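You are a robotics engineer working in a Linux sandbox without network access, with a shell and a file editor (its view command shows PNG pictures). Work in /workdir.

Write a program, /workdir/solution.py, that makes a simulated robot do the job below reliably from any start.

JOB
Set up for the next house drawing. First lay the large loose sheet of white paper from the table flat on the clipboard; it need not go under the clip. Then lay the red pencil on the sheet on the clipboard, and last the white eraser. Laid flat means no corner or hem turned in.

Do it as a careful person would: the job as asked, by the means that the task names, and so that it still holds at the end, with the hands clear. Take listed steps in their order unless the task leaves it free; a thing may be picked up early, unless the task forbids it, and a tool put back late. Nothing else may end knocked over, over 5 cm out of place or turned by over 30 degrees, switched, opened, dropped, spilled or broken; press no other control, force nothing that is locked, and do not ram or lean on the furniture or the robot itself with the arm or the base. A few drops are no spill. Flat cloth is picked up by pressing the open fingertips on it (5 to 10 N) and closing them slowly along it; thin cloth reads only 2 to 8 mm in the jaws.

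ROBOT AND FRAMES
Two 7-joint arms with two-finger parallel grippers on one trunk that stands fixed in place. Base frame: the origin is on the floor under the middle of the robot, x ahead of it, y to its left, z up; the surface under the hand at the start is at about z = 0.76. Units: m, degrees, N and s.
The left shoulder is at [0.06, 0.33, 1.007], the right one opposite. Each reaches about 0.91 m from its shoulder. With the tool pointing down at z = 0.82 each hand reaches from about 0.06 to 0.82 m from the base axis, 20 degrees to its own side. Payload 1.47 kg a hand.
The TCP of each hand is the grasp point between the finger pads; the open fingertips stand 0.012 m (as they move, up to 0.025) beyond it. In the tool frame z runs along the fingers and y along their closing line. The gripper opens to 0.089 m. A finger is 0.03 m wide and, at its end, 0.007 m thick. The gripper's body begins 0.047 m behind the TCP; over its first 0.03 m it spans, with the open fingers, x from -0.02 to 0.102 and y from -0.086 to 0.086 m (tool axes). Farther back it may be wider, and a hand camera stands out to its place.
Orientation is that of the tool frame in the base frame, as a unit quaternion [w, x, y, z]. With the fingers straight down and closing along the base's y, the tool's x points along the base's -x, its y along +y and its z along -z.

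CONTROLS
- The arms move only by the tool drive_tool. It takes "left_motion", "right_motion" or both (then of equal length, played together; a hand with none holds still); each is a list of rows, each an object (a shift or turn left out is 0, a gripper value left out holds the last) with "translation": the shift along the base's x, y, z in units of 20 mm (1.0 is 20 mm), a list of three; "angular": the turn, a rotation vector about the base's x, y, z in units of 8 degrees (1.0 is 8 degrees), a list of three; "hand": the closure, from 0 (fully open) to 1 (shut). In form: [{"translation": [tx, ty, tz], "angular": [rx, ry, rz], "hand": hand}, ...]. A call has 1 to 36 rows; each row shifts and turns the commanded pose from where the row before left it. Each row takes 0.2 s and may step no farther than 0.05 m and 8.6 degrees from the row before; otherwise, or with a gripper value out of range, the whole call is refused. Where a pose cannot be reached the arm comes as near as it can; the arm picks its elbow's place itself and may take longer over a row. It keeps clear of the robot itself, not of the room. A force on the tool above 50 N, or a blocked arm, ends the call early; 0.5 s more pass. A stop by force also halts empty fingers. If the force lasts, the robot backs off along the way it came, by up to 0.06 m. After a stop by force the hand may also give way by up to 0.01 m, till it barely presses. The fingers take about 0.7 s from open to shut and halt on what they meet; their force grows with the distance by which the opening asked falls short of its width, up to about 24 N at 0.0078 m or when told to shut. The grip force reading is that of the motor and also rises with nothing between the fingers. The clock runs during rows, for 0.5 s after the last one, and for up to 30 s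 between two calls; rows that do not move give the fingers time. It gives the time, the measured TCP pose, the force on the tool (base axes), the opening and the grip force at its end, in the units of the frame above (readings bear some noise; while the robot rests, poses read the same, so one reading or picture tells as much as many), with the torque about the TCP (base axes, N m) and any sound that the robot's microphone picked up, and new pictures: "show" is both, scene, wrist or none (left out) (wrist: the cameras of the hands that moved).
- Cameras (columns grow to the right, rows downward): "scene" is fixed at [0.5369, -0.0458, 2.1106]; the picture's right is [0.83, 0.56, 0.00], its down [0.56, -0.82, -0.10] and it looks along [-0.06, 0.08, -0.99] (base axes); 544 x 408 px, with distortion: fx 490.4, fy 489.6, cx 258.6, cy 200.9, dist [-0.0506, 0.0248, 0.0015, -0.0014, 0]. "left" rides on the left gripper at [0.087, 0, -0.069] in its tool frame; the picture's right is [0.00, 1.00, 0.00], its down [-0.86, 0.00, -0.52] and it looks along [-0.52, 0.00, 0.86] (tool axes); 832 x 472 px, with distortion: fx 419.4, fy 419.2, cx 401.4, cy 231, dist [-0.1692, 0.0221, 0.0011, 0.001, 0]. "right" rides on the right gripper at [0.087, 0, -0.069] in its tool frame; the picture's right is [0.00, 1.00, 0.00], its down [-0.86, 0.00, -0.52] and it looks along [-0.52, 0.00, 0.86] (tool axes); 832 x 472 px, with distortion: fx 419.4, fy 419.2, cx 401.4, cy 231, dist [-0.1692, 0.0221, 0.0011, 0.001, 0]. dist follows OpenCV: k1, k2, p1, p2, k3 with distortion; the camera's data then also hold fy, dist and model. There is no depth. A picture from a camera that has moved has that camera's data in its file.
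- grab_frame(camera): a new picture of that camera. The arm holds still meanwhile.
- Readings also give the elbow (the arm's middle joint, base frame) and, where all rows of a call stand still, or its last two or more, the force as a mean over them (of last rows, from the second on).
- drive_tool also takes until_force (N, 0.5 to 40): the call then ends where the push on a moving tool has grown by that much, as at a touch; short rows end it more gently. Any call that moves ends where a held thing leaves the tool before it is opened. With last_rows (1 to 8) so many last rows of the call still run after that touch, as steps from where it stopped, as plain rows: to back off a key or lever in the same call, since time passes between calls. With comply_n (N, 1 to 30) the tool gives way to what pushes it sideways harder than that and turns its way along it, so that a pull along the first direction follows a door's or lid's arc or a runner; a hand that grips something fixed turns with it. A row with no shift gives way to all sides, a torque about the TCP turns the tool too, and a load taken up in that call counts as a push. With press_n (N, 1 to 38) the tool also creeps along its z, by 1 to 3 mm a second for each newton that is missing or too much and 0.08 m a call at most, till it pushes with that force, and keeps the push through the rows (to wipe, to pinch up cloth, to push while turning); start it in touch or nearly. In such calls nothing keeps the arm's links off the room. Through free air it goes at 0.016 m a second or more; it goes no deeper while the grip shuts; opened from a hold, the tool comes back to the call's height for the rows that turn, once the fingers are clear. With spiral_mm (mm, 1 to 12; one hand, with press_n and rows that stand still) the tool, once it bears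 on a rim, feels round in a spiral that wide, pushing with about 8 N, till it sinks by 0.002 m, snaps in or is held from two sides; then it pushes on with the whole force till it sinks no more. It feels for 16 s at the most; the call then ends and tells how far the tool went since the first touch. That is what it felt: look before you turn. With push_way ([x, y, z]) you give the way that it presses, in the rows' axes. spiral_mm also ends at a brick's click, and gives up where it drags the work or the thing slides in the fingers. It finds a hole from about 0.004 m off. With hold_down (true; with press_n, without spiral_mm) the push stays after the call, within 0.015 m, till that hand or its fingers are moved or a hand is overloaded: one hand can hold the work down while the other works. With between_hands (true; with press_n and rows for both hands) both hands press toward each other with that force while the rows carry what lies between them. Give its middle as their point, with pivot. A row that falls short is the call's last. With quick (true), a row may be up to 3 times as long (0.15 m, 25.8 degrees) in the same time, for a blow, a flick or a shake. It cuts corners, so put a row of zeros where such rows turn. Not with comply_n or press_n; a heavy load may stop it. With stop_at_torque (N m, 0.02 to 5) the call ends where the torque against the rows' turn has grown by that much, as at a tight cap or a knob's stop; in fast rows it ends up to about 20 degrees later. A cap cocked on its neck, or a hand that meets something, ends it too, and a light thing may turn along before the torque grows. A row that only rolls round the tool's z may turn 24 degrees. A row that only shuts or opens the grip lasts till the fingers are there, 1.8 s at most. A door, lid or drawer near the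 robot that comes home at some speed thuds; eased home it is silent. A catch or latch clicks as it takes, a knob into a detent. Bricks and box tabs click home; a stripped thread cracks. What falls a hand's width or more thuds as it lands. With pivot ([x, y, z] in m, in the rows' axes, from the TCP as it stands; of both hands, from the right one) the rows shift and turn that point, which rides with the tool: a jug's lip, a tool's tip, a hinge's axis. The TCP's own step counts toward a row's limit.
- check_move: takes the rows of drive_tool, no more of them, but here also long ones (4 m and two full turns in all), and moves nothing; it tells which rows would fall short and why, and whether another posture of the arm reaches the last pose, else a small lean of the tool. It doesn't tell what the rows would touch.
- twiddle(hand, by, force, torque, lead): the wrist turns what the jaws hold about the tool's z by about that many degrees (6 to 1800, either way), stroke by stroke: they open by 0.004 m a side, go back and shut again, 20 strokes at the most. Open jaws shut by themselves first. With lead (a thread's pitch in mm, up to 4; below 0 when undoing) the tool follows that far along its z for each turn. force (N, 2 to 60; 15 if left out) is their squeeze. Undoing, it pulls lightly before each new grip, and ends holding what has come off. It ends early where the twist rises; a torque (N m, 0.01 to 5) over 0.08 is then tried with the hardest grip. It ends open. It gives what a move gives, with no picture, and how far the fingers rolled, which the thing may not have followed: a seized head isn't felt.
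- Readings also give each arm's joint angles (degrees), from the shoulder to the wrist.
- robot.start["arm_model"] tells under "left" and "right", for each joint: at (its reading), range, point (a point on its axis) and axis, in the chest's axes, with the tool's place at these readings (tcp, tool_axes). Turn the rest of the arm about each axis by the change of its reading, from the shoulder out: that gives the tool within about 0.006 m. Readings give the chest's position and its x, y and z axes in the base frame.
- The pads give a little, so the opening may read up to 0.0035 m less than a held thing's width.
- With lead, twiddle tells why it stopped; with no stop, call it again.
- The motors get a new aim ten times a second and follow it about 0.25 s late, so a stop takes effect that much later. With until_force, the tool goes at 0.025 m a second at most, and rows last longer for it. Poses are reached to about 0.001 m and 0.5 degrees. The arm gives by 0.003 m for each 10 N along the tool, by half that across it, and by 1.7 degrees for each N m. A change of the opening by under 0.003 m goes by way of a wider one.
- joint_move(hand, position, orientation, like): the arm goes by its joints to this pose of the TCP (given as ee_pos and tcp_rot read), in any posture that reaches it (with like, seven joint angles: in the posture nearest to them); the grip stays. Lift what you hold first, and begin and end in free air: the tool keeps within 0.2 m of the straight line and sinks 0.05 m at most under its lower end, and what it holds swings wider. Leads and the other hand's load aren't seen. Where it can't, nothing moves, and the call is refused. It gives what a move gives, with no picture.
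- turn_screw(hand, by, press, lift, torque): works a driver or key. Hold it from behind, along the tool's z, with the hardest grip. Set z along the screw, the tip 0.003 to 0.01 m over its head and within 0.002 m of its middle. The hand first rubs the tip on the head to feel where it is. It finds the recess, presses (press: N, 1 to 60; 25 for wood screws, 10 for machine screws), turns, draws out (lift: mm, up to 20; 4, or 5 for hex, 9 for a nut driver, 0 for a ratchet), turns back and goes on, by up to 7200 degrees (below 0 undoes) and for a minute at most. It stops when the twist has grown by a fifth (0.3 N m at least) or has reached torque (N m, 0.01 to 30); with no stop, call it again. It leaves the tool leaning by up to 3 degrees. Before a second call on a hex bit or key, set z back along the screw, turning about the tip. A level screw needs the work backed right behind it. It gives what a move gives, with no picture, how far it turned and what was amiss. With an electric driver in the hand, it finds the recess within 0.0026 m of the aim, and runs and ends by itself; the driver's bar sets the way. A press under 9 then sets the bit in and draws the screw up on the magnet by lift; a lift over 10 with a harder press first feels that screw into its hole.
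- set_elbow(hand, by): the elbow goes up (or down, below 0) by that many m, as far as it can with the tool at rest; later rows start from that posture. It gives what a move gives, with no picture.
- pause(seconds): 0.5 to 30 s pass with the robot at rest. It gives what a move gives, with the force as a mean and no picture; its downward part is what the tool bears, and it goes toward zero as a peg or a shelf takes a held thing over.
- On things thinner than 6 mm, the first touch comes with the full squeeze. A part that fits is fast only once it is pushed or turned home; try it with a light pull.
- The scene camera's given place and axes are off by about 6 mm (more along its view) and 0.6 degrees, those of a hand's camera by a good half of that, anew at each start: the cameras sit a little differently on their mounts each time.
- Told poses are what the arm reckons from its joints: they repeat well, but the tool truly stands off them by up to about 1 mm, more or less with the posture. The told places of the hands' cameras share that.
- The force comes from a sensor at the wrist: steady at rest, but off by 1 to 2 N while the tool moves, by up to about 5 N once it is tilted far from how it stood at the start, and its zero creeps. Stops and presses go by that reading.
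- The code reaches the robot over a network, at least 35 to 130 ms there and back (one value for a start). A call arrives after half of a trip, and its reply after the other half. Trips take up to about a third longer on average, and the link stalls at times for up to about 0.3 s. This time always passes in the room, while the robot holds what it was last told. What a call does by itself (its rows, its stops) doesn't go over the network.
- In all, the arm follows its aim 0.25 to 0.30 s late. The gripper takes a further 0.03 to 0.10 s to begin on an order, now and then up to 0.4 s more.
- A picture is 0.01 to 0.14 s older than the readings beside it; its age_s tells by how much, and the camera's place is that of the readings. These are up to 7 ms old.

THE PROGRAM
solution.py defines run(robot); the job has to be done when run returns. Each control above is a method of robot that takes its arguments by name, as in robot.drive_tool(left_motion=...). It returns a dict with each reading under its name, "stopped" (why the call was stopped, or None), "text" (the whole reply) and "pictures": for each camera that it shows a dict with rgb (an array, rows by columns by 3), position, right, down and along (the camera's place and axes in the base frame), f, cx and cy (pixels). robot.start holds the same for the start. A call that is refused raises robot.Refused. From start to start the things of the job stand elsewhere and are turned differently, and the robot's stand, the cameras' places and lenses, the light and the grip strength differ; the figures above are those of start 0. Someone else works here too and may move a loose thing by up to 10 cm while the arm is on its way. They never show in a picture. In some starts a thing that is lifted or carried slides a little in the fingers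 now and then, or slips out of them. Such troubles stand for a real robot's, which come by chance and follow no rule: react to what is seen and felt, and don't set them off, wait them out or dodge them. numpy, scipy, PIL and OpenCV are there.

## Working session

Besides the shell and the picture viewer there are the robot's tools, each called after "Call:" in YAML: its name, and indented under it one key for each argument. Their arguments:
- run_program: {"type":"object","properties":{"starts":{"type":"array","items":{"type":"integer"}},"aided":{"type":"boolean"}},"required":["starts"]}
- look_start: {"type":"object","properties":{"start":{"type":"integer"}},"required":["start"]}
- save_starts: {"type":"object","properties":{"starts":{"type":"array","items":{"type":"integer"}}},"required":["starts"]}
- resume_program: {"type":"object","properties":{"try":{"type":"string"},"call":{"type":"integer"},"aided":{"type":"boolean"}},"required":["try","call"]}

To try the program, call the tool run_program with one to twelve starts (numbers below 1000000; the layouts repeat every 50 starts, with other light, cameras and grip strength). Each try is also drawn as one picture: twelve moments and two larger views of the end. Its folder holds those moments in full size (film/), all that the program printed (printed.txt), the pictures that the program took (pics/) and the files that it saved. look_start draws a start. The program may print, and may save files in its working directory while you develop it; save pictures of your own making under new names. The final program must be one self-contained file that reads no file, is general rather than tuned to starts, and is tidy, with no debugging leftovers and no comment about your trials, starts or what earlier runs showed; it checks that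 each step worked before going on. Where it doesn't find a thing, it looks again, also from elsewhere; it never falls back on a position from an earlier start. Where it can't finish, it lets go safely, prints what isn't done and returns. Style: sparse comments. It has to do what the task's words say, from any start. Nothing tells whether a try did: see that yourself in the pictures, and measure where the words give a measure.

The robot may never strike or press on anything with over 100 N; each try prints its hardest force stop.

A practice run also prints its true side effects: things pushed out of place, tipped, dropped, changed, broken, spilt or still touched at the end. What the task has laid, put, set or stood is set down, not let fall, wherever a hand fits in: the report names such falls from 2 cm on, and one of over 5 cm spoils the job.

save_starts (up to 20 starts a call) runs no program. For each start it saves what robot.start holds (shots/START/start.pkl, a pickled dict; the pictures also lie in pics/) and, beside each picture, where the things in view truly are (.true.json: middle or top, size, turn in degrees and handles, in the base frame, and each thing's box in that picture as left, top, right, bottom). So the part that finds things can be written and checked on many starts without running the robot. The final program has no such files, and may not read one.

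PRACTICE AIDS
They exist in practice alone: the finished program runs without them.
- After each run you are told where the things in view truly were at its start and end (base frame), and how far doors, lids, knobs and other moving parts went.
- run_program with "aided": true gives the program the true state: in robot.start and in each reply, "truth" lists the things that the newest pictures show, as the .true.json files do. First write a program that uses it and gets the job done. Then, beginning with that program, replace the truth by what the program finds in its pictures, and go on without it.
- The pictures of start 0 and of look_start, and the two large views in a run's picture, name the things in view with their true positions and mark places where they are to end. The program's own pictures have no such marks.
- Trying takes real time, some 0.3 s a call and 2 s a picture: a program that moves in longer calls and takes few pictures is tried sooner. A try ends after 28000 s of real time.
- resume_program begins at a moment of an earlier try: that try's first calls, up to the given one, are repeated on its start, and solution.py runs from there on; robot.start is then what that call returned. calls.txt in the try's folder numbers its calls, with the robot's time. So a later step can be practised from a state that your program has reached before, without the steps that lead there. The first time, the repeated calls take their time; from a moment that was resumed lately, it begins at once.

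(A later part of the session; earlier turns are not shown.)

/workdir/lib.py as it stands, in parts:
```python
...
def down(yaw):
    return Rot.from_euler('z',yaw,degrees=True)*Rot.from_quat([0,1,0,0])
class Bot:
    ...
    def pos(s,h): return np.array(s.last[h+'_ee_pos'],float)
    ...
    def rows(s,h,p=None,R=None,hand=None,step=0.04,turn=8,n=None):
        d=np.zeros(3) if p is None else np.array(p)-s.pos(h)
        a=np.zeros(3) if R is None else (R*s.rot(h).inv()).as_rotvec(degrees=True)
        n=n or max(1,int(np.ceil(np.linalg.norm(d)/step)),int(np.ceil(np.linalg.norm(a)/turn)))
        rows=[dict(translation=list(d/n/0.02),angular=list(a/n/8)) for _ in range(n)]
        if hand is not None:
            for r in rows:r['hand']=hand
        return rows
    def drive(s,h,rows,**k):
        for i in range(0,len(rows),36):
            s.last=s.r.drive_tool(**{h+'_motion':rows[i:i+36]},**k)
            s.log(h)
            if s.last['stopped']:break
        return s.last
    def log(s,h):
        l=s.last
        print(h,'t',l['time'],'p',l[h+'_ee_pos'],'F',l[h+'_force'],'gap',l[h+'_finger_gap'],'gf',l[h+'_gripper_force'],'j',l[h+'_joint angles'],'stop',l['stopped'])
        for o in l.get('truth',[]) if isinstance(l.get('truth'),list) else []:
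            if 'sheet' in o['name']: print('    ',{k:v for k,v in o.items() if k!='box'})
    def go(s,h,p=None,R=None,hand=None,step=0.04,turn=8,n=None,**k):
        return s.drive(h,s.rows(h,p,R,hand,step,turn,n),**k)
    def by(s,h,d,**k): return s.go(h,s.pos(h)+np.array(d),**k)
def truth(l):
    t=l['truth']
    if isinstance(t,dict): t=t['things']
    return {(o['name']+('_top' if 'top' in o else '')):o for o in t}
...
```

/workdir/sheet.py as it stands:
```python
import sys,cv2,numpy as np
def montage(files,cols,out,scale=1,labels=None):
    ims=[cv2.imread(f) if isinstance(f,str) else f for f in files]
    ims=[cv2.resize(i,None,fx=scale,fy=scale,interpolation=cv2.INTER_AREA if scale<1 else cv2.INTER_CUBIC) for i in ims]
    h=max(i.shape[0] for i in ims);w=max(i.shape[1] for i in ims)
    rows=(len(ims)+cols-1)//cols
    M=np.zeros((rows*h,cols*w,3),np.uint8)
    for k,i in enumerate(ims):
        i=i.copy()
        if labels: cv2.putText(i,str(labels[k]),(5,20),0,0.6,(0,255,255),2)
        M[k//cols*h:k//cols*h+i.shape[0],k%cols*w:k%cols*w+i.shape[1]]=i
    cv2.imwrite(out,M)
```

View /workdir/v/w.png

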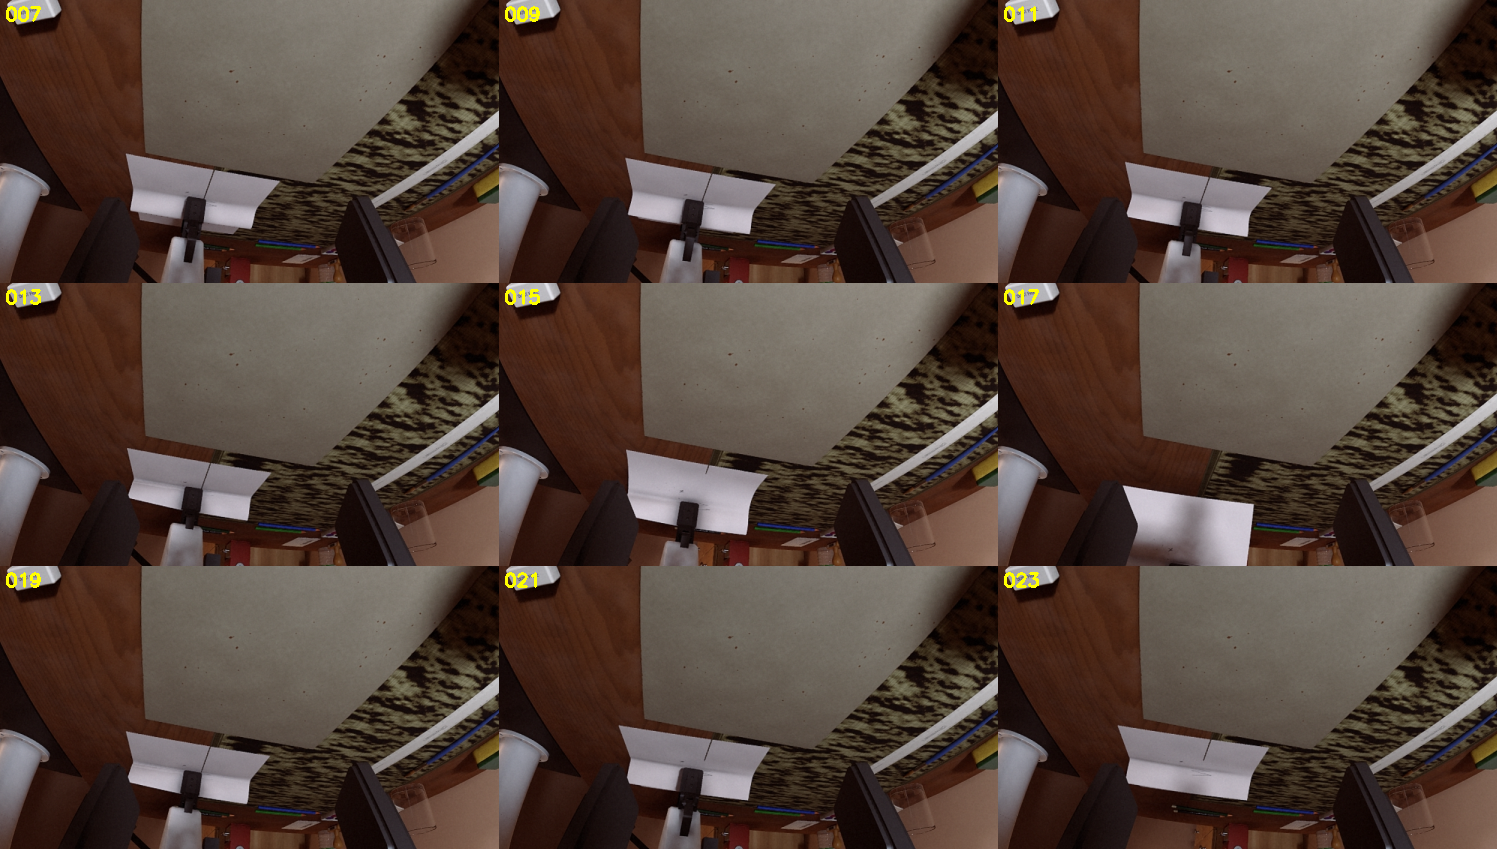

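```bash
cd /workdir; python3 - <<'E'
import re
s=open('lib.py').read()
s=s.replace("if 'sheet' in o['name']: print('    ',{k:v for k,v in o.items() if k!='box'})","if 'sheet' in o['name']: print('    c',o['centre'],'top',o['top_z'],'open',o['lies_open'],o['own_corners'])")
s=s.replace("'j',l[h+'_joint angles'],'stop',l['stopped'])","'stop',(l['stopped'] or '')[:60])")
open('lib.py','w').write(s)
E
cat > solution.py <<'E'
import sys; sys.path.insert(0,'/workdir')
from lib import *
def run(robot):
    b=Bot(robot)
    b.by('right',[0,0,-0.01],step=0.002,until_force=3)
    b.drive('right',[{}]*3,press_n=6)
    b.drive('right',[dict(hand=1-(i+1)/20) for i in range(20)],press_n=6,show='wrist')
    robot.grab_frame(camera='left')
    b.by('right',[0,0,0.2],step=0.02,show='both')
    robot.grab_frame(camera='left')
    b.last=robot.pause(seconds=3)
    b.drive('right',[{}],show='wrist')
E
```

```text
(no output)
```

Call:
resume_program:
  try: "003_start0"
  call: 18
  aided: true

```text
start 0: the program ran to its end; ended at 40 s after 8 calls; force stops 0; side effects: none; picture: runs/004_start0/film.png
truly, at the start (base frame, m): scrap paper sheet middle [0.43, -0.24, 0.76], its own corners [[0.323, -0.387, 0.76], [0.533, -0.39, 0.76], [0.537, -0.093, 0.76], [0.327, -0.09, 0.76]], 100% lying open; clipboard top [0.467, 0.062, 0.763], turned -90.0 degrees; two B pencil middle [0.479, 0.346, 0.764], turned -173.0 degrees; eraser middle [0.27, 0.091, 0.766], turned 15.0 degrees; pencil pot middle [0.598, 0.307, 0.81], turned -90.0 degrees; wire clip middle [0.472, 0.2, 0.765], turned to -0.8 degrees (shut -1.0, open 75.0); clipboard middle [0.471, 0.085, 0.764], turned -90.0 degrees; lamp head middle [0.55, 0.614, 1.061], turned to 0.0 degrees (shut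 -25.0, open 20.0); broad set square middle [0.764, 0.369, 0.761], turned -82.0 degrees; lamp switch middle [0.518, 0.607, 0.793], turned to 10.0 degrees (shut -10.0, open 10.0); long ruler middle [0.729, 0.01, 0.761], turned 88.0 degrees; drawing lamp middle [0.55, 0.635, 0.922], turned -90.0 degrees
truly, at the end (base frame, m): scrap paper sheet middle [0.43, -0.232, 0.766], its own corners [[0.321, -0.358, 0.76], [0.53, -0.363, 0.76], [0.54, -0.106, 0.76], [0.33, -0.1, 0.76]], 89% lying open; clipboard top [0.467, 0.062, 0.763], turned -90.0 degrees; two B pencil middle [0.479, 0.346, 0.764], turned -173.0 degrees; eraser middle [0.27, 0.091, 0.766], turned 15.0 degrees; clipboard middle [0.471, 0.085, 0.764], turned -90.0 degrees; wire clip middle [0.472, 0.2, 0.765], turned to -0.8 degrees (shut -1.0, open 75.0); pencil pot middle [0.598, 0.307, 0.81], turned -90.0 degrees; hard pencil middle [0.491, -0.5, 0.764], turned -8.0 degrees; long ruler middle [0.729, 0.01, 0.761], turned 88.0 degrees; soft pencil middle [0.486, -0.535, 0.764], turned 3.0 degrees; colour pencil middle [0.691, -0.4, 0.764], turned -2.0 degrees; colour pencil middle [0.681, -0.435, 0.764], turned 1.0 degrees; art brush middle [0.791, -0.02, 0.765], turned -87.0 degrees; ink pad middle [0.833, 0.19, 0.767], turned -90.0 degrees; broad set square middle [0.764, 0.369, 0.761], turned -82.0 degrees
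truly, parts that move: wire clip turns from -1 (shut) to 75 (open) degrees: -0.8 at the start, -0.8 to -0.8 on the way, -0.8 at the end; lamp head turns from -25 (shut) to 20 (open) degrees: 0 at the start, 0 to 0 on the way, 0 at the end; lamp switch turns from -10 (shut) to 10 (open) degrees: 10 at the start, 10 to 10 on the way, 10 at the end
right t 26.2 p [0.4305, -0.2396, 0.7856] F [0.3, -0.3, 1.0] gap 0.0015 gf 23.9 stop stopped in row 3 (right hand): the force on the tool changed
    c [0.43, -0.239, 0.766] top 0.801 open 0.75 [[0.325, -0.347, 0.76], [0.535, -0.346, 0.76], [0.535, -0.132, 0.76], [0.325, -0.133, 0.76]]
right t 27.5 p [0.431, -0.2395, 0.7855] F [-1.3, -0.2, 7.2] gap 0.0015 gf 23.8 stop 
    c [0.431, -0.239, 0.766] top 0.801 open 0.74 [[0.326, -0.347, 0.76], [0.536, -0.346, 0.76], [0.535, -0.131, 0.76], [0.325, -0.132, 0.76]]
right t 32.1 p [0.4308, -0.2398, 0.7731] F [-0.9, -0.8, 3.9] gap 0.0889 gf 0.1 stop 
    c [0.43, -0.231, 0.765] top 0.796 open 0.9 [[0.321, -0.358, 0.76], [0.531, -0.366, 0.76], [0.537, -0.101, 0.76], [0.327, -0.1, 0.76]]
right t 35.1 p [0.4299, -0.24, 0.9718] F [-0.2, -0.5, -0.2] gap 0.0889 gf 0.0 stop 
    c [0.43, -0.232, 0.766] top 0.797 open 0.89 [[0.321, -0.358, 0.76], [0.53, -0.363, 0.76], [0.54, -0.106, 0.76], [0.33, -0.1, 0.76]]
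right t 39.8 p [0.43, -0.24, 0.9714] F [-0.1, -0.1, -0.1] gap 0.0889 gf 0.0 stop 
    c [0.43, -0.232, 0.766] top 0.797 open 0.89 [[0.321, -0.358, 0.76], [0.53, -0.363, 0.76], [0.54, -0.106, 0.76], [0.33, -0.1, 0.76]]
```

```bash
cd /workdir; cat > solution.py <<'E'
import sys; sys.path.insert(0,'/workdir')
from lib import *
def run(robot):
    b=Bot(robot)
    for gap in (0.06,0.045,0.033,0.024,0.016,0.010,0.006):
        print('== gap',gap)
        T=truth(b.last); c=np.array(T['scrap paper sheet']['centre'])
        b.go('right',[c[0],c[1],0.78],down(0))
        b.by('right',[0,0,-0.02],step=0.004,until_force=3)
        h=1-gap/0.089
        b.drive('right',[{}]*2+[dict(hand=h*(i+1)/12) for i in range(12)],press_n=6)
        z=b.pos('right')
        b.by('right',[0,0,0.15],step=0.015,show='wrist')
        b.go('right',z+[0,0,0.002],step=0.015)
        b.drive('right',[dict(hand=h-h*(i+1)/6) for i in range(6)])
        b.by('right',[0,0,0.12],step=0.03,show='wrist')
E
```

```text
(no output)
```

Call:
run_program:
  starts: [0]
  aided: true

```text
start 0: the program ran to its end; ended at 123 s after 49 calls; force stops 0; side effects: none; picture: runs/005_start0/film.png
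truly, at the start (base frame, m): scrap paper sheet middle [0.43, -0.24, 0.76], its own corners [[0.323, -0.387, 0.76], [0.533, -0.39, 0.76], [0.537, -0.093, 0.76], [0.327, -0.09, 0.76]], 100% lying open; clipboard top [0.467, 0.062, 0.763], turned -90.0 degrees; two B pencil middle [0.479, 0.346, 0.764], turned -173.0 degrees; eraser middle [0.27, 0.091, 0.766], turned 15.0 degrees; pencil pot middle [0.598, 0.307, 0.81], turned -90.0 degrees; wire clip middle [0.472, 0.2, 0.765], turned to -0.8 degrees (shut -1.0, open 75.0); clipboard middle [0.471, 0.085, 0.764], turned -90.0 degrees; lamp head middle [0.55, 0.614, 1.061], turned to 0.0 degrees (shut -25.0, open 20.0); broad set square middle [0.764, 0.369, 0.761], turned -82.0 degrees; lamp switch middle [0.518, 0.607, 0.793], turned to 10.0 degrees (shut -10.0, open 10.0); long ruler middle [0.729, 0.01, 0.761], turned 88.0 degrees; drawing lamp middle [0.55, 0.635, 0.922], turned -90.0 degrees
truly, at the end (base frame, m): scrap paper sheet middle [0.449, -0.299, 0.77], its own corners [[0.347, -0.416, 0.76], [0.557, -0.413, 0.76], [0.55, -0.178, 0.76], [0.34, -0.185, 0.76]], 81% lying open; clipboard top [0.467, 0.062, 0.763], turned -90.0 degrees; two B pencil middle [0.479, 0.346, 0.764], turned -173.0 degrees; eraser middle [0.27, 0.091, 0.766], turned 15.0 degrees; hard pencil middle [0.491, -0.5, 0.764], turned -8.0 degrees; pencil pot middle [0.598, 0.307, 0.81], turned -90.0 degrees; wire clip middle [0.472, 0.2, 0.765], turned to -0.8 degrees (shut -1.0, open 75.0); soft pencil middle [0.486, -0.535, 0.764], turned 3.0 degrees; colour pencil middle [0.691, -0.4, 0.764], turned -2.0 degrees; colour pencil middle [0.681, -0.435, 0.764], turned 1.0 degrees; clipboard middle [0.471, 0.085, 0.764], turned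 -90.0 degrees; lamp head middle [0.55, 0.614, 1.061], turned to 0.0 degrees (shut -25.0, open 20.0); broad set square middle [0.764, 0.369, 0.761], turned -82.0 degrees; paint box middle [0.832, -0.36, 0.766], turned -90.0 degrees; lamp switch middle [0.518, 0.607, 0.793], turned to 10.0 degrees (shut -10.0, open 10.0); shavings drawer middle [0.616, -0.665, 0.781], slid to 0.0 (shut 0.0, open 0.05)
truly, parts that move: wire clip turns from -1 (shut) to 75 (open) degrees: -0.8 at the start, -0.8 to -0.8 on the way, -0.8 at the end; lamp head turns from -25 (shut) to 20 (open) degrees: 0 at the start, 0 to 0 on the way, 0 at the end; lamp switch turns from -10 (shut) to 10 (open) degrees: 10 at the start, 10 to 10 on the way, 10 at the end; shavings drawer slides from 0 (shut) to 50 (open) mm: 0 at the start, 0 to 0 on the way, 0 at the end
ap 0.0084 gf 0.1 stop 
    c [0.446, -0.298, 0.888] top 0.961 open 0.31 [[0.34, -0.344, 0.826], [0.549, -0.338, 0.817], [0.548, -0.25, 0.82], [0.338, -0.259, 0.823]]
right t 100.2 p [0.4474, -0.2996, 0.7885] F [0.0, -0.4, 0.0] gap 0.0084 gf 0.7 stop 
    c [0.447, -0.299, 0.77] top 0.816 open 0.67 [[0.341, -0.394, 0.76], [0.551, -0.399, 0.76], [0.55, -0.2, 0.76], [0.34, -0.204, 0.76]]
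right t 103.2 p [0.4478, -0.3005, 0.7886] F [-0.1, -0.3, -0.2] gap 0.0884 gf 0.0 stop 
    c [0.447, -0.301, 0.767] top 0.802 open 0.89 [[0.342, -0.429, 0.76], [0.552, -0.43, 0.76], [0.551, -0.171, 0.76], [0.341, -0.174, 0.76]]
right t 104.7 p [0.4473, -0.3004, 0.9084] F [-0.1, -0.4, 0.1] gap 0.0884 gf 0.1 stop 
    c [0.447, -0.301, 0.767] top 0.802 open 0.89 [[0.342, -0.429, 0.76], [0.552, -0.43, 0.76], [0.551, -0.171, 0.76], [0.341, -0.174, 0.76]]
== gap 0.006
right t 106.4 p [0.4473, -0.3, 0.7796] F [-0.1, -0.1, -0.4] gap 0.0884 gf 0.0 stop 
    c [0.447, -0.301, 0.767] top 0.802 open 0.88 [[0.342, -0.429, 0.76], [0.552, -0.43, 0.76], [0.551, -0.171, 0.76], [0.341, -0.174, 0.76]]
right t 107.9 p [0.4477, -0.3002, 0.7734] F [-0.1, -0.4, 0.8] gap 0.0889 gf 0.0 stop stopped in row 4 (right hand): the force on the tool changed
    c [0.448, -0.301, 0.767] top 0.802 open 0.89 [[0.343, -0.429, 0.76], [0.553, -0.431, 0.76], [0.551, -0.17, 0.76], [0.341, -0.174, 0.76]]
right t 111.6 p [0.4485, -0.3, 0.7859] F [0.0, 0.2, 5.8] gap 0.0059 gf 1.8 stop 
    c [0.449, -0.302, 0.772] top 0.819 open 0.61 [[0.344, -0.389, 0.76], [0.553, -0.392, 0.76], [0.554, -0.213, 0.76], [0.344, -0.213, 0.76]]
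right t 116.1 p [0.4469, -0.3002, 0.9332] F [0.1, -0.2, 0.0] gap 0.0053 gf 0.1 stop 
    c [0.447, -0.304, 0.898] top 0.965 open 0.39 [[0.342, -0.371, 0.851], [0.552, -0.367, 0.845], [0.55, -0.255, 0.829], [0.34, -0.256, 0.833]]
right t 118.8 p [0.4494, -0.3008, 0.7875] F [-0.4, -0.4, 0.3] gap 0.0053 gf 0.8 stop 
    c [0.449, -0.302, 0.772] top 0.819 open 0.63 [[0.344, -0.392, 0.76], [0.554, -0.394, 0.76], [0.551, -0.208, 0.76], [0.342, -0.213, 0.76]]
right t 121.8 p [0.4493, -0.3008, 0.7876] F [-0.1, -0.2, -0.1] gap 0.0889 gf 0.0 stop 
    c [0.449, -0.299, 0.77] top 0.812 open 0.81 [[0.347, -0.416, 0.76], [0.557, -0.413, 0.76], [0.55, -0.178, 0.76], [0.34, -0.185, 0.76]]
right t 123.3 p [0.4488, -0.3007, 0.9075] F [-0.3, -0.7, -0.2] gap 0.0889 gf 0.0 stop 
    c [0.449, -0.299, 0.77] top 0.812 open 0.81 [[0.347, -0.416, 0.76], [0.557, -0.413, 0.76], [0.55, -0.178, 0.76], [0.34, -0.185, 0.76]]
```

```bash
cd /workdir; cat > pp.py <<'E'
import sys,re
L=open(sys.argv[1]).read().split('\n')
out=[]
for l in L:
    if l.startswith('    c ') and out: out[-1]+=' |'+l[3:l.index('[[')]
    else: out.append(re.sub(r'stop stopped in row (\d+).*',r'STOP\1',l).replace(' stop ',''))
print('\n'.join(out))
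E
python3 pp.py runs/005_start0/printed.txt | awk 'NR%8==1||NR%8==4||NR%8==5||NR%8==0'
```

```text
== gap 0.06
right t 7.5 p [0.4325, -0.2388, 0.7818] F [0.5, -0.6, 7.7] gap 0.0605 gf 1.9 | c [0.432, -0.239, 0.764] top 0.791 open 0.92 
right t 8.9 p [0.4307, -0.2399, 0.8107] F [-0.3, -0.1, -0.2] gap 0.0592 gf 0.0 STOP4 | c [0.431, -0.238, 0.761] top 0.767 open 1.0 
right t 13.7 p [0.432, -0.2391, 0.9037] F [0.0, -0.7, 0.1] gap 0.0884 gf 0.0 | c [0.431, -0.238, 0.761] top 0.767 open 1.0 
== gap 0.045
right t 21.6 p [0.4327, -0.2375, 0.7845] F [1.1, -0.4, 6.2] gap 0.0444 gf 1.6 | c [0.433, -0.238, 0.765] top 0.797 open 0.87 
right t 23.5 p [0.4308, -0.237, 0.8516] F [0.3, -0.7, 1.3] gap 0.0449 gf 0.0 STOP7 | c [0.433, -0.237, 0.762] top 0.778 open 0.99 
right t 28.7 p [0.4319, -0.2381, 0.9057] F [-0.1, -0.2, -0.3] gap 0.0884 gf 0.2 | c [0.433, -0.236, 0.762] top 0.777 open 0.99 
== gap 0.033
right t 35.3 p [0.4352, -0.235, 0.7857] F [0.9, 0.6, 5.5] gap 0.0323 gf 0.5 | c [0.435, -0.236, 0.766] top 0.802 open 0.81 
right t 37.9 p [0.4338, -0.2355, 0.8928] F [-0.2, -0.5, 1.4] gap 0.0323 gf 0.1 STOP10 | c [0.433, -0.238, 0.763] top 0.784 open 0.97 
right t 44.6 p [0.435, -0.2357, 0.9079] F [0.3, -0.2, 0.1] gap 0.0889 gf 0.1 | c [0.433, -0.242, 0.763] top 0.783 open 0.98 
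== gap 0.024
right t 53.5 p [0.4351, -0.2411, 0.7861] F [-0.1, 0.2, 6.1] gap 0.024 gf 0.8 | c [0.435, -0.241, 0.767] top 0.807 open 0.76 
right t 56.4 p [0.4333, -0.2416, 0.9207] F [-0.1, -0.4, 0.0] gap 0.0231 gf 0.0 STOP11 | c [0.444, -0.261, 0.77] top 0.808 open 0.92 
right t 62.6 p [0.4342, -0.2415, 0.9073] F [0.0, -0.1, 0.0] gap 0.0889 gf 0.1 | c [0.444, -0.299, 0.764] top 0.787 open 0.97 
== gap 0.016
right t 71.3 p [0.4457, -0.2981, 0.7863] F [-0.1, -0.1, 5.1] gap 0.0152 gf 0.3 | c [0.445, -0.298, 0.768] top 0.806 open 0.72 
right t 74.2 p [0.4443, -0.2986, 0.9322] F [-0.2, 0.2, 0.0] gap 0.0152 gf 0.0 | c [0.445, -0.297, 0.88] top 0.955 open 0.25 
right t 81.4 p [0.445, -0.2972, 0.9079] F [-0.1, -0.4, -0.2] gap 0.0889 gf 0.1 | c [0.446, -0.299, 0.765] top 0.794 open 0.94 
== gap 0.01
right t 94.6 p [0.4479, -0.2994, 0.7859] F [0.1, -0.7, 5.1] gap 0.0088 gf 1.6 | c [0.448, -0.298, 0.77] top 0.815 open 0.66 
right t 97.5 p [0.4468, -0.2989, 0.932] F [-0.1, -0.2, -0.3] gap 0.0084 gf 0.1 | c [0.446, -0.298, 0.888] top 0.961 open 0.31 
right t 104.7 p [0.4473, -0.3004, 0.9084] F [-0.1, -0.4, 0.1] gap 0.0884 gf 0.1 | c [0.447, -0.301, 0.767] top 0.802 open 0.89 
== gap 0.006
right t 111.6 p [0.4485, -0.3, 0.7859] F [0.0, 0.2, 5.8] gap 0.0059 gf 1.8 | c [0.449, -0.302, 0.772] top 0.819 open 0.61 
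right t 116.1 p [0.4469, -0.3002, 0.9332] F [0.1, -0.2, 0.0] gap 0.0053 gf 0.1 | c [0.447, -0.304, 0.898] top 0.965 open 0.39 
right t 123.3 p [0.4488, -0.3007, 0.9075] F [-0.3, -0.7, -0.2] gap 0.0889 gf 0.0 | c [0.449, -0.299, 0.77] top 0.812 open 0.81 
```

```bash
cd /workdir; cat > solution.py <<'E'
import sys; sys.path.insert(0,'/workdir')
from lib import *
def run(robot):
    b=Bot(robot)
    T=truth(b.last); c=np.array(T['scrap paper sheet']['centre'])
    print(robot.check_move(right_motion=b.rows('right',[c[0],c[1],0.78],down(90),n=10))['text'])
    print(robot.check_move(right_motion=b.rows('right',[c[0],c[1],0.78],down(-90),n=10))['text'])
    b.go('right',[c[0],c[1],0.78],down(0))
    b.by('right',[0,0,-0.02],step=0.004,until_force=2)
    b.drive('right',[{}]*2,press_n=4)
    print('slide away')
    b.by('right',[-0.02,-0.045,0],step=0.008,press_n=4)
    print('turn')
    b.go('right',None,down(-90),turn=5,press_n=4,show='scene')
    print('turn back')
    b.go('right',None,down(0),turn=8,press_n=4)
    print('arch')
    for gap in (0.082,0.076,0.070):
        b.drive('right',[dict(hand=1-gap/0.089)]*3,press_n=5)
    b.drive('right',[dict(hand=0)]*4,press_n=5)
    print('push')
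    for i in range(5):
        b.by('right',[0,0.02,0],step=0.005,press_n=4,show='wrist')
    b.by('right',[0,0,0.15],step=0.03,show='wrist')
E
```

```text
(no output)
```

Call:
run_program:
  starts: [0]
  aided: true

```text
start 0: the program ran to its end; ended at 30 s after 18 calls; force stops 0; side effects: none; picture: runs/006_start0/film.png
truly, at the start (base frame, m): scrap paper sheet middle [0.43, -0.24, 0.76], its own corners [[0.323, -0.387, 0.76], [0.533, -0.39, 0.76], [0.537, -0.093, 0.76], [0.327, -0.09, 0.76]], 100% lying open; clipboard top [0.467, 0.062, 0.763], turned -90.0 degrees; two B pencil middle [0.479, 0.346, 0.764], turned -173.0 degrees; eraser middle [0.27, 0.091, 0.766], turned 15.0 degrees; pencil pot middle [0.598, 0.307, 0.81], turned -90.0 degrees; wire clip middle [0.472, 0.2, 0.765], turned to -0.8 degrees (shut -1.0, open 75.0); clipboard middle [0.471, 0.085, 0.764], turned -90.0 degrees; lamp head middle [0.55, 0.614, 1.061], turned to 0.0 degrees (shut -25.0, open 20.0); broad set square middle [0.764, 0.369, 0.761], turned -82.0 degrees; lamp switch middle [0.518, 0.607, 0.793], turned to 10.0 degrees (shut -10.0, open 10.0); long ruler middle [0.729, 0.01, 0.761], turned 88.0 degrees; drawing lamp middle [0.55, 0.635, 0.922], turned -90.0 degrees
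truly, at the end (base frame, m): scrap paper sheet middle [0.406, -0.237, 0.761], its own corners [[0.298, -0.383, 0.76], [0.508, -0.388, 0.76], [0.514, -0.092, 0.76], [0.304, -0.087, 0.76]], 100% lying open; clipboard top [0.467, 0.062, 0.763], turned -90.0 degrees; two B pencil middle [0.479, 0.346, 0.764], turned -173.0 degrees; eraser middle [0.27, 0.091, 0.766], turned 15.0 degrees; pencil pot middle [0.598, 0.307, 0.81], turned -90.0 degrees; wire clip middle [0.472, 0.2, 0.765], turned to -0.8 degrees (shut -1.0, open 75.0); clipboard middle [0.471, 0.085, 0.764], turned -90.0 degrees; hard pencil middle [0.491, -0.5, 0.764], turned -8.0 degrees; lamp head middle [0.55, 0.614, 1.061], turned to 0.0 degrees (shut -25.0, open 20.0); colour pencil middle [0.691, -0.4, 0.764], turned -2.0 degrees; soft pencil middle [0.486, -0.535, 0.764], turned 3.0 degrees; broad set square middle [0.764, 0.369, 0.761], turned -82.0 degrees; colour pencil middle [0.681, -0.435, 0.764], turned 1.0 degrees; long ruler middle [0.729, 0.01, 0.761], turned 88.0 degrees; lamp switch middle [0.518, 0.607, 0.793], turned to 10.0 degrees (shut -10.0, open 10.0); art brush middle [0.791, -0.02, 0.765], turned -87.0 degrees
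truly, parts that move: wire clip turns from -1 (shut) to 75 (open) degrees: -0.8 at the start, -0.8 to -0.8 on the way, -0.8 at the end; lamp head turns from -25 (shut) to 20 (open) degrees: 0 at the start, 0 to 0 on the way, 0 at the end; lamp switch turns from -10 (shut) to 10 (open) degrees: 10 at the start, 10 to 10 on the way, 10 at the end; shavings drawer slides from 0 (shut) to 50 (open) mm: 0 at the start, 0 to 0 on the way, 0 at the end
 0.76]]
turn back
right t 14.6 p [0.4108, -0.2843, 0.773] F [-0.4, 0.1, 5.7] gap 0.0891 gf 0.3 stop 
    c [0.41, -0.284, 0.76] top 0.76 open 1.0 [[0.303, -0.431, 0.76], [0.513, -0.434, 0.76], [0.517, -0.137, 0.76], [0.307, -0.134, 0.76]]
arch
right t 16.1 p [0.4117, -0.2846, 0.7764] F [1.2, -0.7, 4.7] gap 0.0801 gf 2.3 stop 
    c [0.411, -0.284, 0.763] top 0.779 open 0.99 [[0.304, -0.427, 0.76], [0.514, -0.43, 0.76], [0.517, -0.141, 0.76], [0.307, -0.139, 0.76]]
right t 17.6 p [0.4112, -0.2845, 0.7777] F [0.9, -0.6, 4.7] gap 0.0757 gf 1.8 stop 
    c [0.411, -0.284, 0.763] top 0.782 open 0.98 [[0.304, -0.425, 0.76], [0.514, -0.428, 0.76], [0.517, -0.143, 0.76], [0.307, -0.141, 0.76]]
right t 19.0 p [0.4115, -0.2844, 0.7796] F [0.6, 0.8, 4.7] gap 0.0693 gf 1.3 stop 
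    c [0.411, -0.284, 0.764] top 0.786 open 0.96 [[0.304, -0.422, 0.76], [0.514, -0.424, 0.76], [0.517, -0.146, 0.76], [0.307, -0.145, 0.76]]
right t 20.7 p [0.4106, -0.2848, 0.7731] F [-0.7, 0.4, 3.9] gap 0.0889 gf 0.2 stop 
    c [0.409, -0.286, 0.76] top 0.76 open 1.0 [[0.302, -0.433, 0.76], [0.512, -0.436, 0.76], [0.516, -0.139, 0.76], [0.306, -0.136, 0.76]]
push
right t 22.3 p [0.4111, -0.2647, 0.7732] F [-0.2, -1.5, 4.6] gap 0.0891 gf 0.4 stop 
    c [0.409, -0.266, 0.761] top 0.764 open 1.0 [[0.302, -0.414, 0.76], [0.512, -0.416, 0.76], [0.516, -0.12, 0.76], [0.306, -0.117, 0.76]]
right t 23.8 p [0.4113, -0.2443, 0.773] F [-0.4, -1.6, 4.7] gap 0.0891 gf 0.7 stop 
    c [0.409, -0.246, 0.76] top 0.764 open 1.0 [[0.302, -0.394, 0.76], [0.512, -0.396, 0.76], [0.516, -0.099, 0.76], [0.306, -0.097, 0.76]]
right t 25.3 p [0.4099, -0.2246, 0.7728] F [-0.2, -1.2, 3.4] gap 0.0891 gf 0.3 stop 
    c [0.408, -0.228, 0.763] top 0.778 open 0.99 [[0.301, -0.374, 0.76], [0.511, -0.376, 0.76], [0.515, -0.088, 0.76], [0.305, -0.083, 0.763]]
right t 26.8 p [0.4108, -0.2047, 0.773] F [0.2, -1.2, 3.1] gap 0.0891 gf 0.1 stop 
    c [0.409, -0.21, 0.765] top 0.789 open 0.93 [[0.302, -0.354, 0.76], [0.512, -0.357, 0.76], [0.516, -0.088, 0.76], [0.306, -0.081, 0.761]]
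right t 28.2 p [0.411, -0.1843, 0.7731] F [-0.2, -1.8, 4.2] gap 0.0891 gf 0.3 stop 
    c [0.409, -0.192, 0.766] top 0.794 open 0.88 [[0.302, -0.334, 0.76], [0.512, -0.336, 0.76], [0.515, -0.09, 0.76], [0.306, -0.082, 0.76]]
right t 30.2 p [0.4104, -0.1847, 0.9221] F [0.0, -0.3, 0.3] gap 0.0889 gf 0.1 stop 
    c [0.406, -0.237, 0.761] top 0.767 open 1.0 [[0.298, -0.383, 0.76], [0.508, -0.388, 0.76], [0.514, -0.092, 0.76], [0.304, -0.087, 0.76]]
```

```bash
cd /workdir; cat $(ls -d runs/* | tail -1)/printed.txt
```

```text
right hand would fall short: row 8, 9, 10 (row 8: joint 2, 7 at its end (1 is at the shoulder); short by 0.012 m and 4.0 degrees; another posture of the arm reaches the last pose)
every row is in reach
right t 2.4 p [0.4305, -0.2397, 0.7807] F [0.1, 0.2, 0.4] gap 0.0889 gf 0.1 stop 
    c [0.43, -0.24, 0.76] top 0.76 open 1.0 [[0.323, -0.387, 0.76], [0.533, -0.39, 0.76], [0.537, -0.093, 0.76], [0.327, -0.09, 0.76]]
right t 3.9 p [0.4309, -0.2402, 0.7735] F [0.0, 0.0, 0.4] gap 0.0889 gf 0.1 stop stopped in row 4 (right hand): the force on the tool changed
    c [0.431, -0.24, 0.76] top 0.76 open 1.0 [[0.324, -0.387, 0.76], [0.534, -0.39, 0.76], [0.537, -0.093, 0.76], [0.327, -0.091, 0.76]]
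right t 5.0 p [0.4312, -0.24, 0.7734] F [-1.2, -0.7, 5.3] gap 0.0889 gf 0.2 stop 
    c [0.431, -0.24, 0.76] top 0.76 open 1.0 [[0.324, -0.387, 0.76], [0.534, -0.389, 0.76], [0.537, -0.092, 0.76], [0.327, -0.09, 0.76]]
slide away
right t 7.1 p [0.4116, -0.2835, 0.7732] F [0.3, 1.0, 4.2] gap 0.0889 gf 0.4 stop 
    c [0.411, -0.283, 0.76] top 0.76 open 1.0 [[0.305, -0.431, 0.76], [0.515, -0.432, 0.76], [0.517, -0.135, 0.76], [0.307, -0.134, 0.76]]
turn
right t 11.5 p [0.4112, -0.2846, 0.7729] F [-0.4, -0.4, 4.6] gap 0.0891 gf 0.0 stop 
    c [0.411, -0.284, 0.76] top 0.76 open 1.0 [[0.262, -0.179, 0.76], [0.263, -0.389, 0.76], [0.56, -0.388, 0.76], [0.559, -0.178, 0.76]]
turn back
right t 14.6 p [0.4108, -0.2843, 0.773] F [-0.4, 0.1, 5.7] gap 0.0891 gf 0.3 stop 
    c [0.41, -0.284, 0.76] top 0.76 open 1.0 [[0.303, -0.431, 0.76], [0.513, -0.434, 0.76], [0.517, -0.137, 0.76], [0.307, -0.134, 0.76]]
arch
right t 16.1 p [0.4117, -0.2846, 0.7764] F [1.2, -0.7, 4.7] gap 0.0801 gf 2.3 stop 
    c [0.411, -0.284, 0.763] top 0.779 open 0.99 [[0.304, -0.427, 0.76], [0.514, -0.43, 0.76], [0.517, -0.141, 0.76], [0.307, -0.139, 0.76]]
right t 17.6 p [0.4112, -0.2845, 0.7777] F [0.9, -0.6, 4.7] gap 0.0757 gf 1.8 stop 
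    c [0.411, -0.284, 0.763] top 0.782 open 0.98 [[0.304, -0.425, 0.76], [0.514, -0.428, 0.76], [0.517, -0.143, 0.76], [0.307, -0.141, 0.76]]
right t 19.0 p [0.4115, -0.2844, 0.7796] F [0.6, 0.8, 4.7] gap 0.0693 gf 1.3 stop 
    c [0.411, -0.284, 0.764] top 0.786 open 0.96 [[0.304, -0.422, 0.76], [0.514, -0.424, 0.76], [0.517, -0.146, 0.76], [0.307, -0.145, 0.76]]
right t 20.7 p [0.4106, -0.2848, 0.7731] F [-0.7, 0.4, 3.9] gap 0.0889 gf 0.2 stop 
    c [0.409, -0.286, 0.76] top 0.76 open 1.0 [[0.302, -0.433, 0.76], [0.512, -0.436, 0.76], [0.516, -0.139, 0.76], [0.306, -0.136, 0.76]]
push
right t 22.3 p [0.4111, -0.2647, 0.7732] F [-0.2, -1.5, 4.6] gap 0.0891 gf 0.4 stop 
    c [0.409, -0.266, 0.761] top 0.764 open 1.0 [[0.302, -0.414, 0.76], [0.512, -0.416, 0.76], [0.516, -0.12, 0.76], [0.306, -0.117, 0.76]]
right t 23.8 p [0.4113, -0.2443, 0.773] F [-0.4, -1.6, 4.7] gap 0.0891 gf 0.7 stop 
    c [0.409, -0.246, 0.76] top 0.764 open 1.0 [[0.302, -0.394, 0.76], [0.512, -0.396, 0.76], [0.516, -0.099, 0.76], [0.306, -0.097, 0.76]]
right t 25.3 p [0.4099, -0.2246, 0.7728] F [-0.2, -1.2, 3.4] gap 0.0891 gf 0.3 stop 
    c [0.408, -0.228, 0.763] top 0.778 open 0.99 [[0.301, -0.374, 0.76], [0.511, -0.376, 0.76], [0.515, -0.088, 0.76], [0.305, -0.083, 0.763]]
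right t 26.8 p [0.4108, -0.2047, 0.773] F [0.2, -1.2, 3.1] gap 0.0891 gf 0.1 stop 
    c [0.409, -0.21, 0.765] top 0.789 open 0.93 [[0.302, -0.354, 0.76], [0.512, -0.357, 0.76], [0.516, -0.088, 0.76], [0.306, -0.081, 0.761]]
right t 28.2 p [0.411, -0.1843, 0.7731] F [-0.2, -1.8, 4.2] gap 0.0891 gf 0.3 stop 
    c [0.409, -0.192, 0.766] top 0.794 open 0.88 [[0.302, -0.334, 0.76], [0.512, -0.336, 0.76], [0.515, -0.09, 0.76], [0.306, -0.082, 0.76]]
right t 30.2 p [0.4104, -0.1847, 0.9221] F [0.0, -0.3, 0.3] gap 0.0889 gf 0.1 stop 
    c [0.406, -0.237, 0.761] top 0.767 open 1.0 [[0.298, -0.383, 0.76], [0.508, -0.388, 0.76], [0.514, -0.092, 0.76], [0.304, -0.087, 0.76]]
```

```bash
cd /workdir; cat > solution.py <<'E'
import sys; sys.path.insert(0,'/workdir')
from lib import *
def run(robot):
    b=Bot(robot)
    T=truth(b.last); c=np.array(T['scrap paper sheet']['centre'])
    b.go('right',[c[0]-0.02,c[1]-0.01,0.78],down(-90))
    b.by('right',[0,0,-0.02],step=0.004,until_force=2)
    b.drive('right',[{}]*2,press_n=4)
    b.by('right',[0,-0.04,0],step=0.01,press_n=4)
    b.drive('right',[dict(hand=(1-0.07/0.089)*(i+1)/4) for i in range(4)],press_n=5,hold_down=True)
    T=truth(b.last); k=np.array(T['scrap paper sheet']['own_corners']); ey=(k[2,1]+k[3,1])/2
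    t=50; g=0.045
    R=Rot.from_euler('x',-t,degrees=True)*down(0)
    tip=R.apply([0,g/2+0.007,0.0245]); pad=R.apply([0,g/2,0.0245])
    x=b.pos('right')[0]
    def at(depth,h): return np.array([x,ey-depth-pad[1],0.76+h-tip[2]])
    b.go('left',at(-0.03,0.05),R,hand=1-g/0.089,show='wrist')
    b.go('left',at(-0.01,0.002),R,step=0.015,show='wrist')
    b.go('left',at(0.014,0.002),R,step=0.006,show='both')
    b.drive('right',[dict(hand=(1-0.07/0.089)*(2-i)/3) for i in range(3)],press_n=4)
    robot.grab_frame(camera='left')
    b.by('right',[0,-0.02,0.12])
    robot.grab_frame(camera='left')
    h0=1-g/0.089; n=8
    d=R.apply([0,g/2,0])/n/0.02
    b.drive('left',[dict(translation=list(d),hand=h0+(1-h0)*(i+1)/n) for i in range(n)]+[{}],show='wrist')
    b.by('left',[0,0,0.05],step=0.015,show='wrist')
    b.by('left',[0.037,0.32,0],step=0.025,show='both')
    b.by('left',[0,0,-0.04],step=0.015,show='wrist')
    d=R.apply([0,-0.01,0])/4/0.02
    b.drive('left',[dict(translation=list(d),hand=1-0.02/0.089*(i+1)/4) for i in range(4)]+[{}],show='wrist')
    b.by('left',[0,0.03,0.01],step=0.008,show='wrist')
    b.by('left',[-0.05,0,0.15],show='both')
E
```

```text
(no output)
```

Call:
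run_program:
  starts: [0]
  aided: true

```text
start 0: the program ran to its end; ended at 32 s after 19 calls; force stops 0; side effects: none; picture: runs/007_start0/film.png
truly, at the start (base frame, m): scrap paper sheet middle [0.43, -0.24, 0.76], its own corners [[0.323, -0.387, 0.76], [0.533, -0.39, 0.76], [0.537, -0.093, 0.76], [0.327, -0.09, 0.76]], 100% lying open; clipboard top [0.467, 0.062, 0.763], turned -90.0 degrees; two B pencil middle [0.479, 0.346, 0.764], turned -173.0 degrees; eraser middle [0.27, 0.091, 0.766], turned 15.0 degrees; pencil pot middle [0.598, 0.307, 0.81], turned -90.0 degrees; wire clip middle [0.472, 0.2, 0.765], turned to -0.8 degrees (shut -1.0, open 75.0); clipboard middle [0.471, 0.085, 0.764], turned -90.0 degrees; lamp head middle [0.55, 0.614, 1.061], turned to 0.0 degrees (shut -25.0, open 20.0); broad set square middle [0.764, 0.369, 0.761], turned -82.0 degrees; lamp switch middle [0.518, 0.607, 0.793], turned to 10.0 degrees (shut -10.0, open 10.0); long ruler middle [0.729, 0.01, 0.761], turned 88.0 degrees; drawing lamp middle [0.55, 0.635, 0.922], turned -90.0 degrees
truly, at the end (base frame, m): scrap paper sheet middle [0.468, 0.039, 0.764], its own corners [[0.361, -0.108, 0.762], [0.571, -0.11, 0.763], [0.574, 0.187, 0.763], [0.364, 0.189, 0.763]], 100% lying open; clipboard top [0.467, 0.062, 0.763], turned -90.0 degrees; two B pencil middle [0.479, 0.346, 0.764], turned -173.0 degrees; eraser middle [0.27, 0.091, 0.766], turned 15.0 degrees; wire clip middle [0.472, 0.2, 0.765], turned to -0.8 degrees (shut -1.0, open 75.0); hard pencil middle [0.491, -0.5, 0.764], turned -8.0 degrees; clipboard middle [0.471, 0.085, 0.764], turned -90.0 degrees; soft pencil middle [0.486, -0.535, 0.764], turned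 3.0 degrees; pencil pot middle [0.598, 0.307, 0.81], turned -90.0 degrees; colour pencil middle [0.691, -0.4, 0.764], turned -2.0 degrees; colour pencil middle [0.681, -0.435, 0.764], turned 1.0 degrees; shavings drawer middle [0.616, -0.665, 0.781], slid to 0.0 (shut 0.0, open 0.05); broad set square middle [0.764, 0.369, 0.761], turned -82.0 degrees; lamp head middle [0.55, 0.614, 1.061], turned to 0.0 degrees (shut -25.0, open 20.0); long ruler middle [0.729, 0.01, 0.761], turned 88.0 degrees; lamp switch middle [0.518, 0.607, 0.793], turned to 10.0 degrees (shut -10.0, open 10.0)
truly, parts that move: wire clip turns from -1 (shut) to 75 (open) degrees: -0.8 at the start, -0.8 to -0.8 on the way, -0.8 at the end; lamp head turns from -25 (shut) to 20 (open) degrees: 0 at the start, 0 to 0 on the way, 0 at the end; lamp switch turns from -10 (shut) to 10 (open) degrees: 10 at the start, 10 to 10 on the way, 10 at the end; shavings drawer slides from 0 (shut) to 50 (open) mm: 0 at the start, 0 to 0 on the way, 0 at the end
 [0.331, -0.131, 0.761]]
left t 13.7 p [0.4109, -0.1179, 0.8002] F [0.0, 0.0, -0.1] gap 0.0451 gf 0.0 stop 
    c [0.43, -0.279, 0.766] top 0.784 open 0.96 [[0.329, -0.424, 0.76], [0.527, -0.429, 0.76], [0.534, -0.133, 0.76], [0.331, -0.131, 0.761]]
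left t 15.3 p [0.4111, -0.1416, 0.8004] F [-0.1, 0.3, -0.2] gap 0.0451 gf 0.1 stop 
    c [0.431, -0.279, 0.766] top 0.784 open 0.96 [[0.328, -0.424, 0.76], [0.527, -0.429, 0.76], [0.534, -0.133, 0.76], [0.333, -0.13, 0.762]]
right t 17.2 p [0.4103, -0.2901, 0.7733] F [-0.1, -0.1, 2.9] gap 0.0889 gf 0.1 stop 
    c [0.431, -0.279, 0.762] top 0.78 open 1.0 [[0.324, -0.425, 0.76], [0.534, -0.429, 0.76], [0.539, -0.133, 0.772], [0.329, -0.131, 0.779]]
right t 18.8 p [0.4099, -0.3108, 0.8918] F [-0.2, -0.1, -0.1] gap 0.0889 gf 0.1 stop 
    c [0.431, -0.279, 0.762] top 0.78 open 1.0 [[0.323, -0.425, 0.76], [0.533, -0.429, 0.76], [0.538, -0.133, 0.772], [0.329, -0.131, 0.779]]
left t 21.4 p [0.4114, -0.1268, 0.7829] F [0.2, 0.1, -0.1] gap 0.0015 gf 23.3 stop 
    c [0.431, -0.278, 0.761] top 0.777 open 1.0 [[0.323, -0.424, 0.76], [0.533, -0.429, 0.76], [0.538, -0.133, 0.771], [0.328, -0.131, 0.776]]
left t 22.8 p [0.4113, -0.1266, 0.8323] F [0.3, 0.2, -0.5] gap 0.0015 gf 24.3 stop 
    c [0.431, -0.266, 0.773] top 0.828 open 0.96 [[0.325, -0.411, 0.76], [0.535, -0.412, 0.76], [0.538, -0.131, 0.819], [0.328, -0.133, 0.828]]
left t 26.1 p [0.4474, 0.1926, 0.833] F [-0.2, -0.2, -0.1] gap 0.0015 gf 24.1 stop 
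    c [0.47, 0.053, 0.775] top 0.83 open 0.96 [[0.366, -0.094, 0.763], [0.576, -0.091, 0.763], [0.574, 0.19, 0.819], [0.365, 0.186, 0.83]]
left t 27.4 p [0.4476, 0.1925, 0.7926] F [-0.2, 0.0, -0.1] gap 0.0015 gf 24.2 stop 
    c [0.468, 0.043, 0.765] top 0.787 open 1.0 [[0.361, -0.104, 0.762], [0.571, -0.107, 0.763], [0.575, 0.187, 0.781], [0.365, 0.188, 0.786]]
left t 29.1 p [0.4476, 0.1862, 0.8006] F [-0.1, -0.1, 0.0] gap 0.02 gf 0.0 stop 
    c [0.468, 0.039, 0.766] top 0.788 open 1.0 [[0.361, -0.108, 0.762], [0.571, -0.11, 0.763], [0.574, 0.185, 0.777], [0.365, 0.186, 0.788]]
left t 30.6 p [0.4475, 0.2161, 0.8107] F [0.3, -0.2, 0.0] gap 0.02 gf 0.0 stop 
    c [0.468, 0.039, 0.764] top 0.766 open 1.0 [[0.361, -0.108, 0.762], [0.571, -0.11, 0.763], [0.574, 0.187, 0.763], [0.364, 0.189, 0.763]]
left t 32.1 p [0.3972, 0.2169, 0.9612] F [-0.1, 0.2, -0.1] gap 0.02 gf 0.1 stop 
    c [0.468, 0.039, 0.764] top 0.766 open 1.0 [[0.361, -0.108, 0.762], [0.571, -0.11, 0.763], [0.574, 0.187, 0.763], [0.364, 0.189, 0.763]]
```

```bash
cd /workdir; d=$(ls -d runs/* | tail -1); head -22 $d/printed.txt; python3 -c "
from sheet import *
import glob
f=sorted(glob.glob('$d/pics/*_left.png'))[1:]
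montage(f,3,'v/w.png',0.65,[x[-12:-9] for x in f])
"
```

```text
right t 3.1 p [0.41, -0.2505, 0.7797] F [-0.1, -0.1, 0.2] gap 0.0889 gf 0.1 stop 
    c [0.43, -0.24, 0.76] top 0.76 open 1.0 [[0.323, -0.387, 0.76], [0.533, -0.39, 0.76], [0.537, -0.093, 0.76], [0.327, -0.09, 0.76]]
right t 4.5 p [0.4102, -0.2509, 0.7735] F [0.1, 0.0, 0.9] gap 0.0889 gf 0.1 stop stopped in row 4 (right hand): the force on the tool changed
    c [0.43, -0.24, 0.76] top 0.76 open 1.0 [[0.324, -0.387, 0.76], [0.534, -0.39, 0.76], [0.537, -0.093, 0.76], [0.327, -0.09, 0.76]]
right t 5.5 p [0.4106, -0.2501, 0.773] F [-1.3, -0.5, 5.0] gap 0.0889 gf 0.2 stop 
    c [0.43, -0.239, 0.76] top 0.76 open 1.0 [[0.324, -0.387, 0.76], [0.534, -0.389, 0.76], [0.537, -0.092, 0.76], [0.327, -0.09, 0.76]]
right t 7.0 p [0.411, -0.2891, 0.7732] F [0.0, 1.4, 4.7] gap 0.0889 gf 0.3 stop 
    c [0.431, -0.278, 0.76] top 0.76 open 1.0 [[0.324, -0.425, 0.76], [0.534, -0.428, 0.76], [0.538, -0.131, 0.76], [0.328, -0.128, 0.76]]
right t 9.3 p [0.4111, -0.2897, 0.7794] F [-0.3, 0.2, 4.7] gap 0.07 gf 2.9 stop 
    c [0.43, -0.279, 0.766] top 0.784 open 0.96 [[0.329, -0.424, 0.76], [0.528, -0.429, 0.76], [0.534, -0.133, 0.76], [0.331, -0.131, 0.761]]
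left t 12.2 p [0.4109, -0.0968, 0.848] F [0.3, -0.5, 0.0] gap 0.0451 gf 0.1 stop 
    c [0.43, -0.279, 0.766] top 0.784 open 0.96 [[0.329, -0.424, 0.76], [0.527, -0.429, 0.76], [0.534, -0.133, 0.76], [0.331, -0.131, 0.761]]
left t 13.7 p [0.4109, -0.1179, 0.8002] F [0.0, 0.0, -0.1] gap 0.0451 gf 0.0 stop 
    c [0.43, -0.279, 0.766] top 0.784 open 0.96 [[0.329, -0.424, 0.76], [0.527, -0.429, 0.76], [0.534, -0.133, 0.76], [0.331, -0.131, 0.761]]
left t 15.3 p [0.4111, -0.1416, 0.8004] F [-0.1, 0.3, -0.2] gap 0.0451 gf 0.1 stop 
    c [0.431, -0.279, 0.766] top 0.784 open 0.96 [[0.328, -0.424, 0.76], [0.527, -0.429, 0.76], [0.534, -0.133, 0.76], [0.333, -0.13, 0.762]]
right t 17.2 p [0.4103, -0.2901, 0.7733] F [-0.1, -0.1, 2.9] gap 0.0889 gf 0.1 stop 
    c [0.431, -0.279, 0.762] top 0.78 open 1.0 [[0.324, -0.425, 0.76], [0.534, -0.429, 0.76], [0.539, -0.133, 0.772], [0.329, -0.131, 0.779]]
right t 18.8 p [0.4099, -0.3108, 0.8918] F [-0.2, -0.1, -0.1] gap 0.0889 gf 0.1 stop 
    c [0.431, -0.279, 0.762] top 0.78 open 1.0 [[0.323, -0.425, 0.76], [0.533, -0.429, 0.76], [0.538, -0.133, 0.772], [0.329, -0.131, 0.779]]
left t 21.4 p [0.4114, -0.1268, 0.7829] F [0.2, 0.1, -0.1] gap 0.0015 gf 23.3 stop 
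    c [0.431, -0.278, 0.761] top 0.777 open 1.0 [[0.323, -0.424, 0.76], [0.533, -0.429, 0.76], [0.538, -0.133, 0.771], [0.328, -0.131, 0.776]]
```

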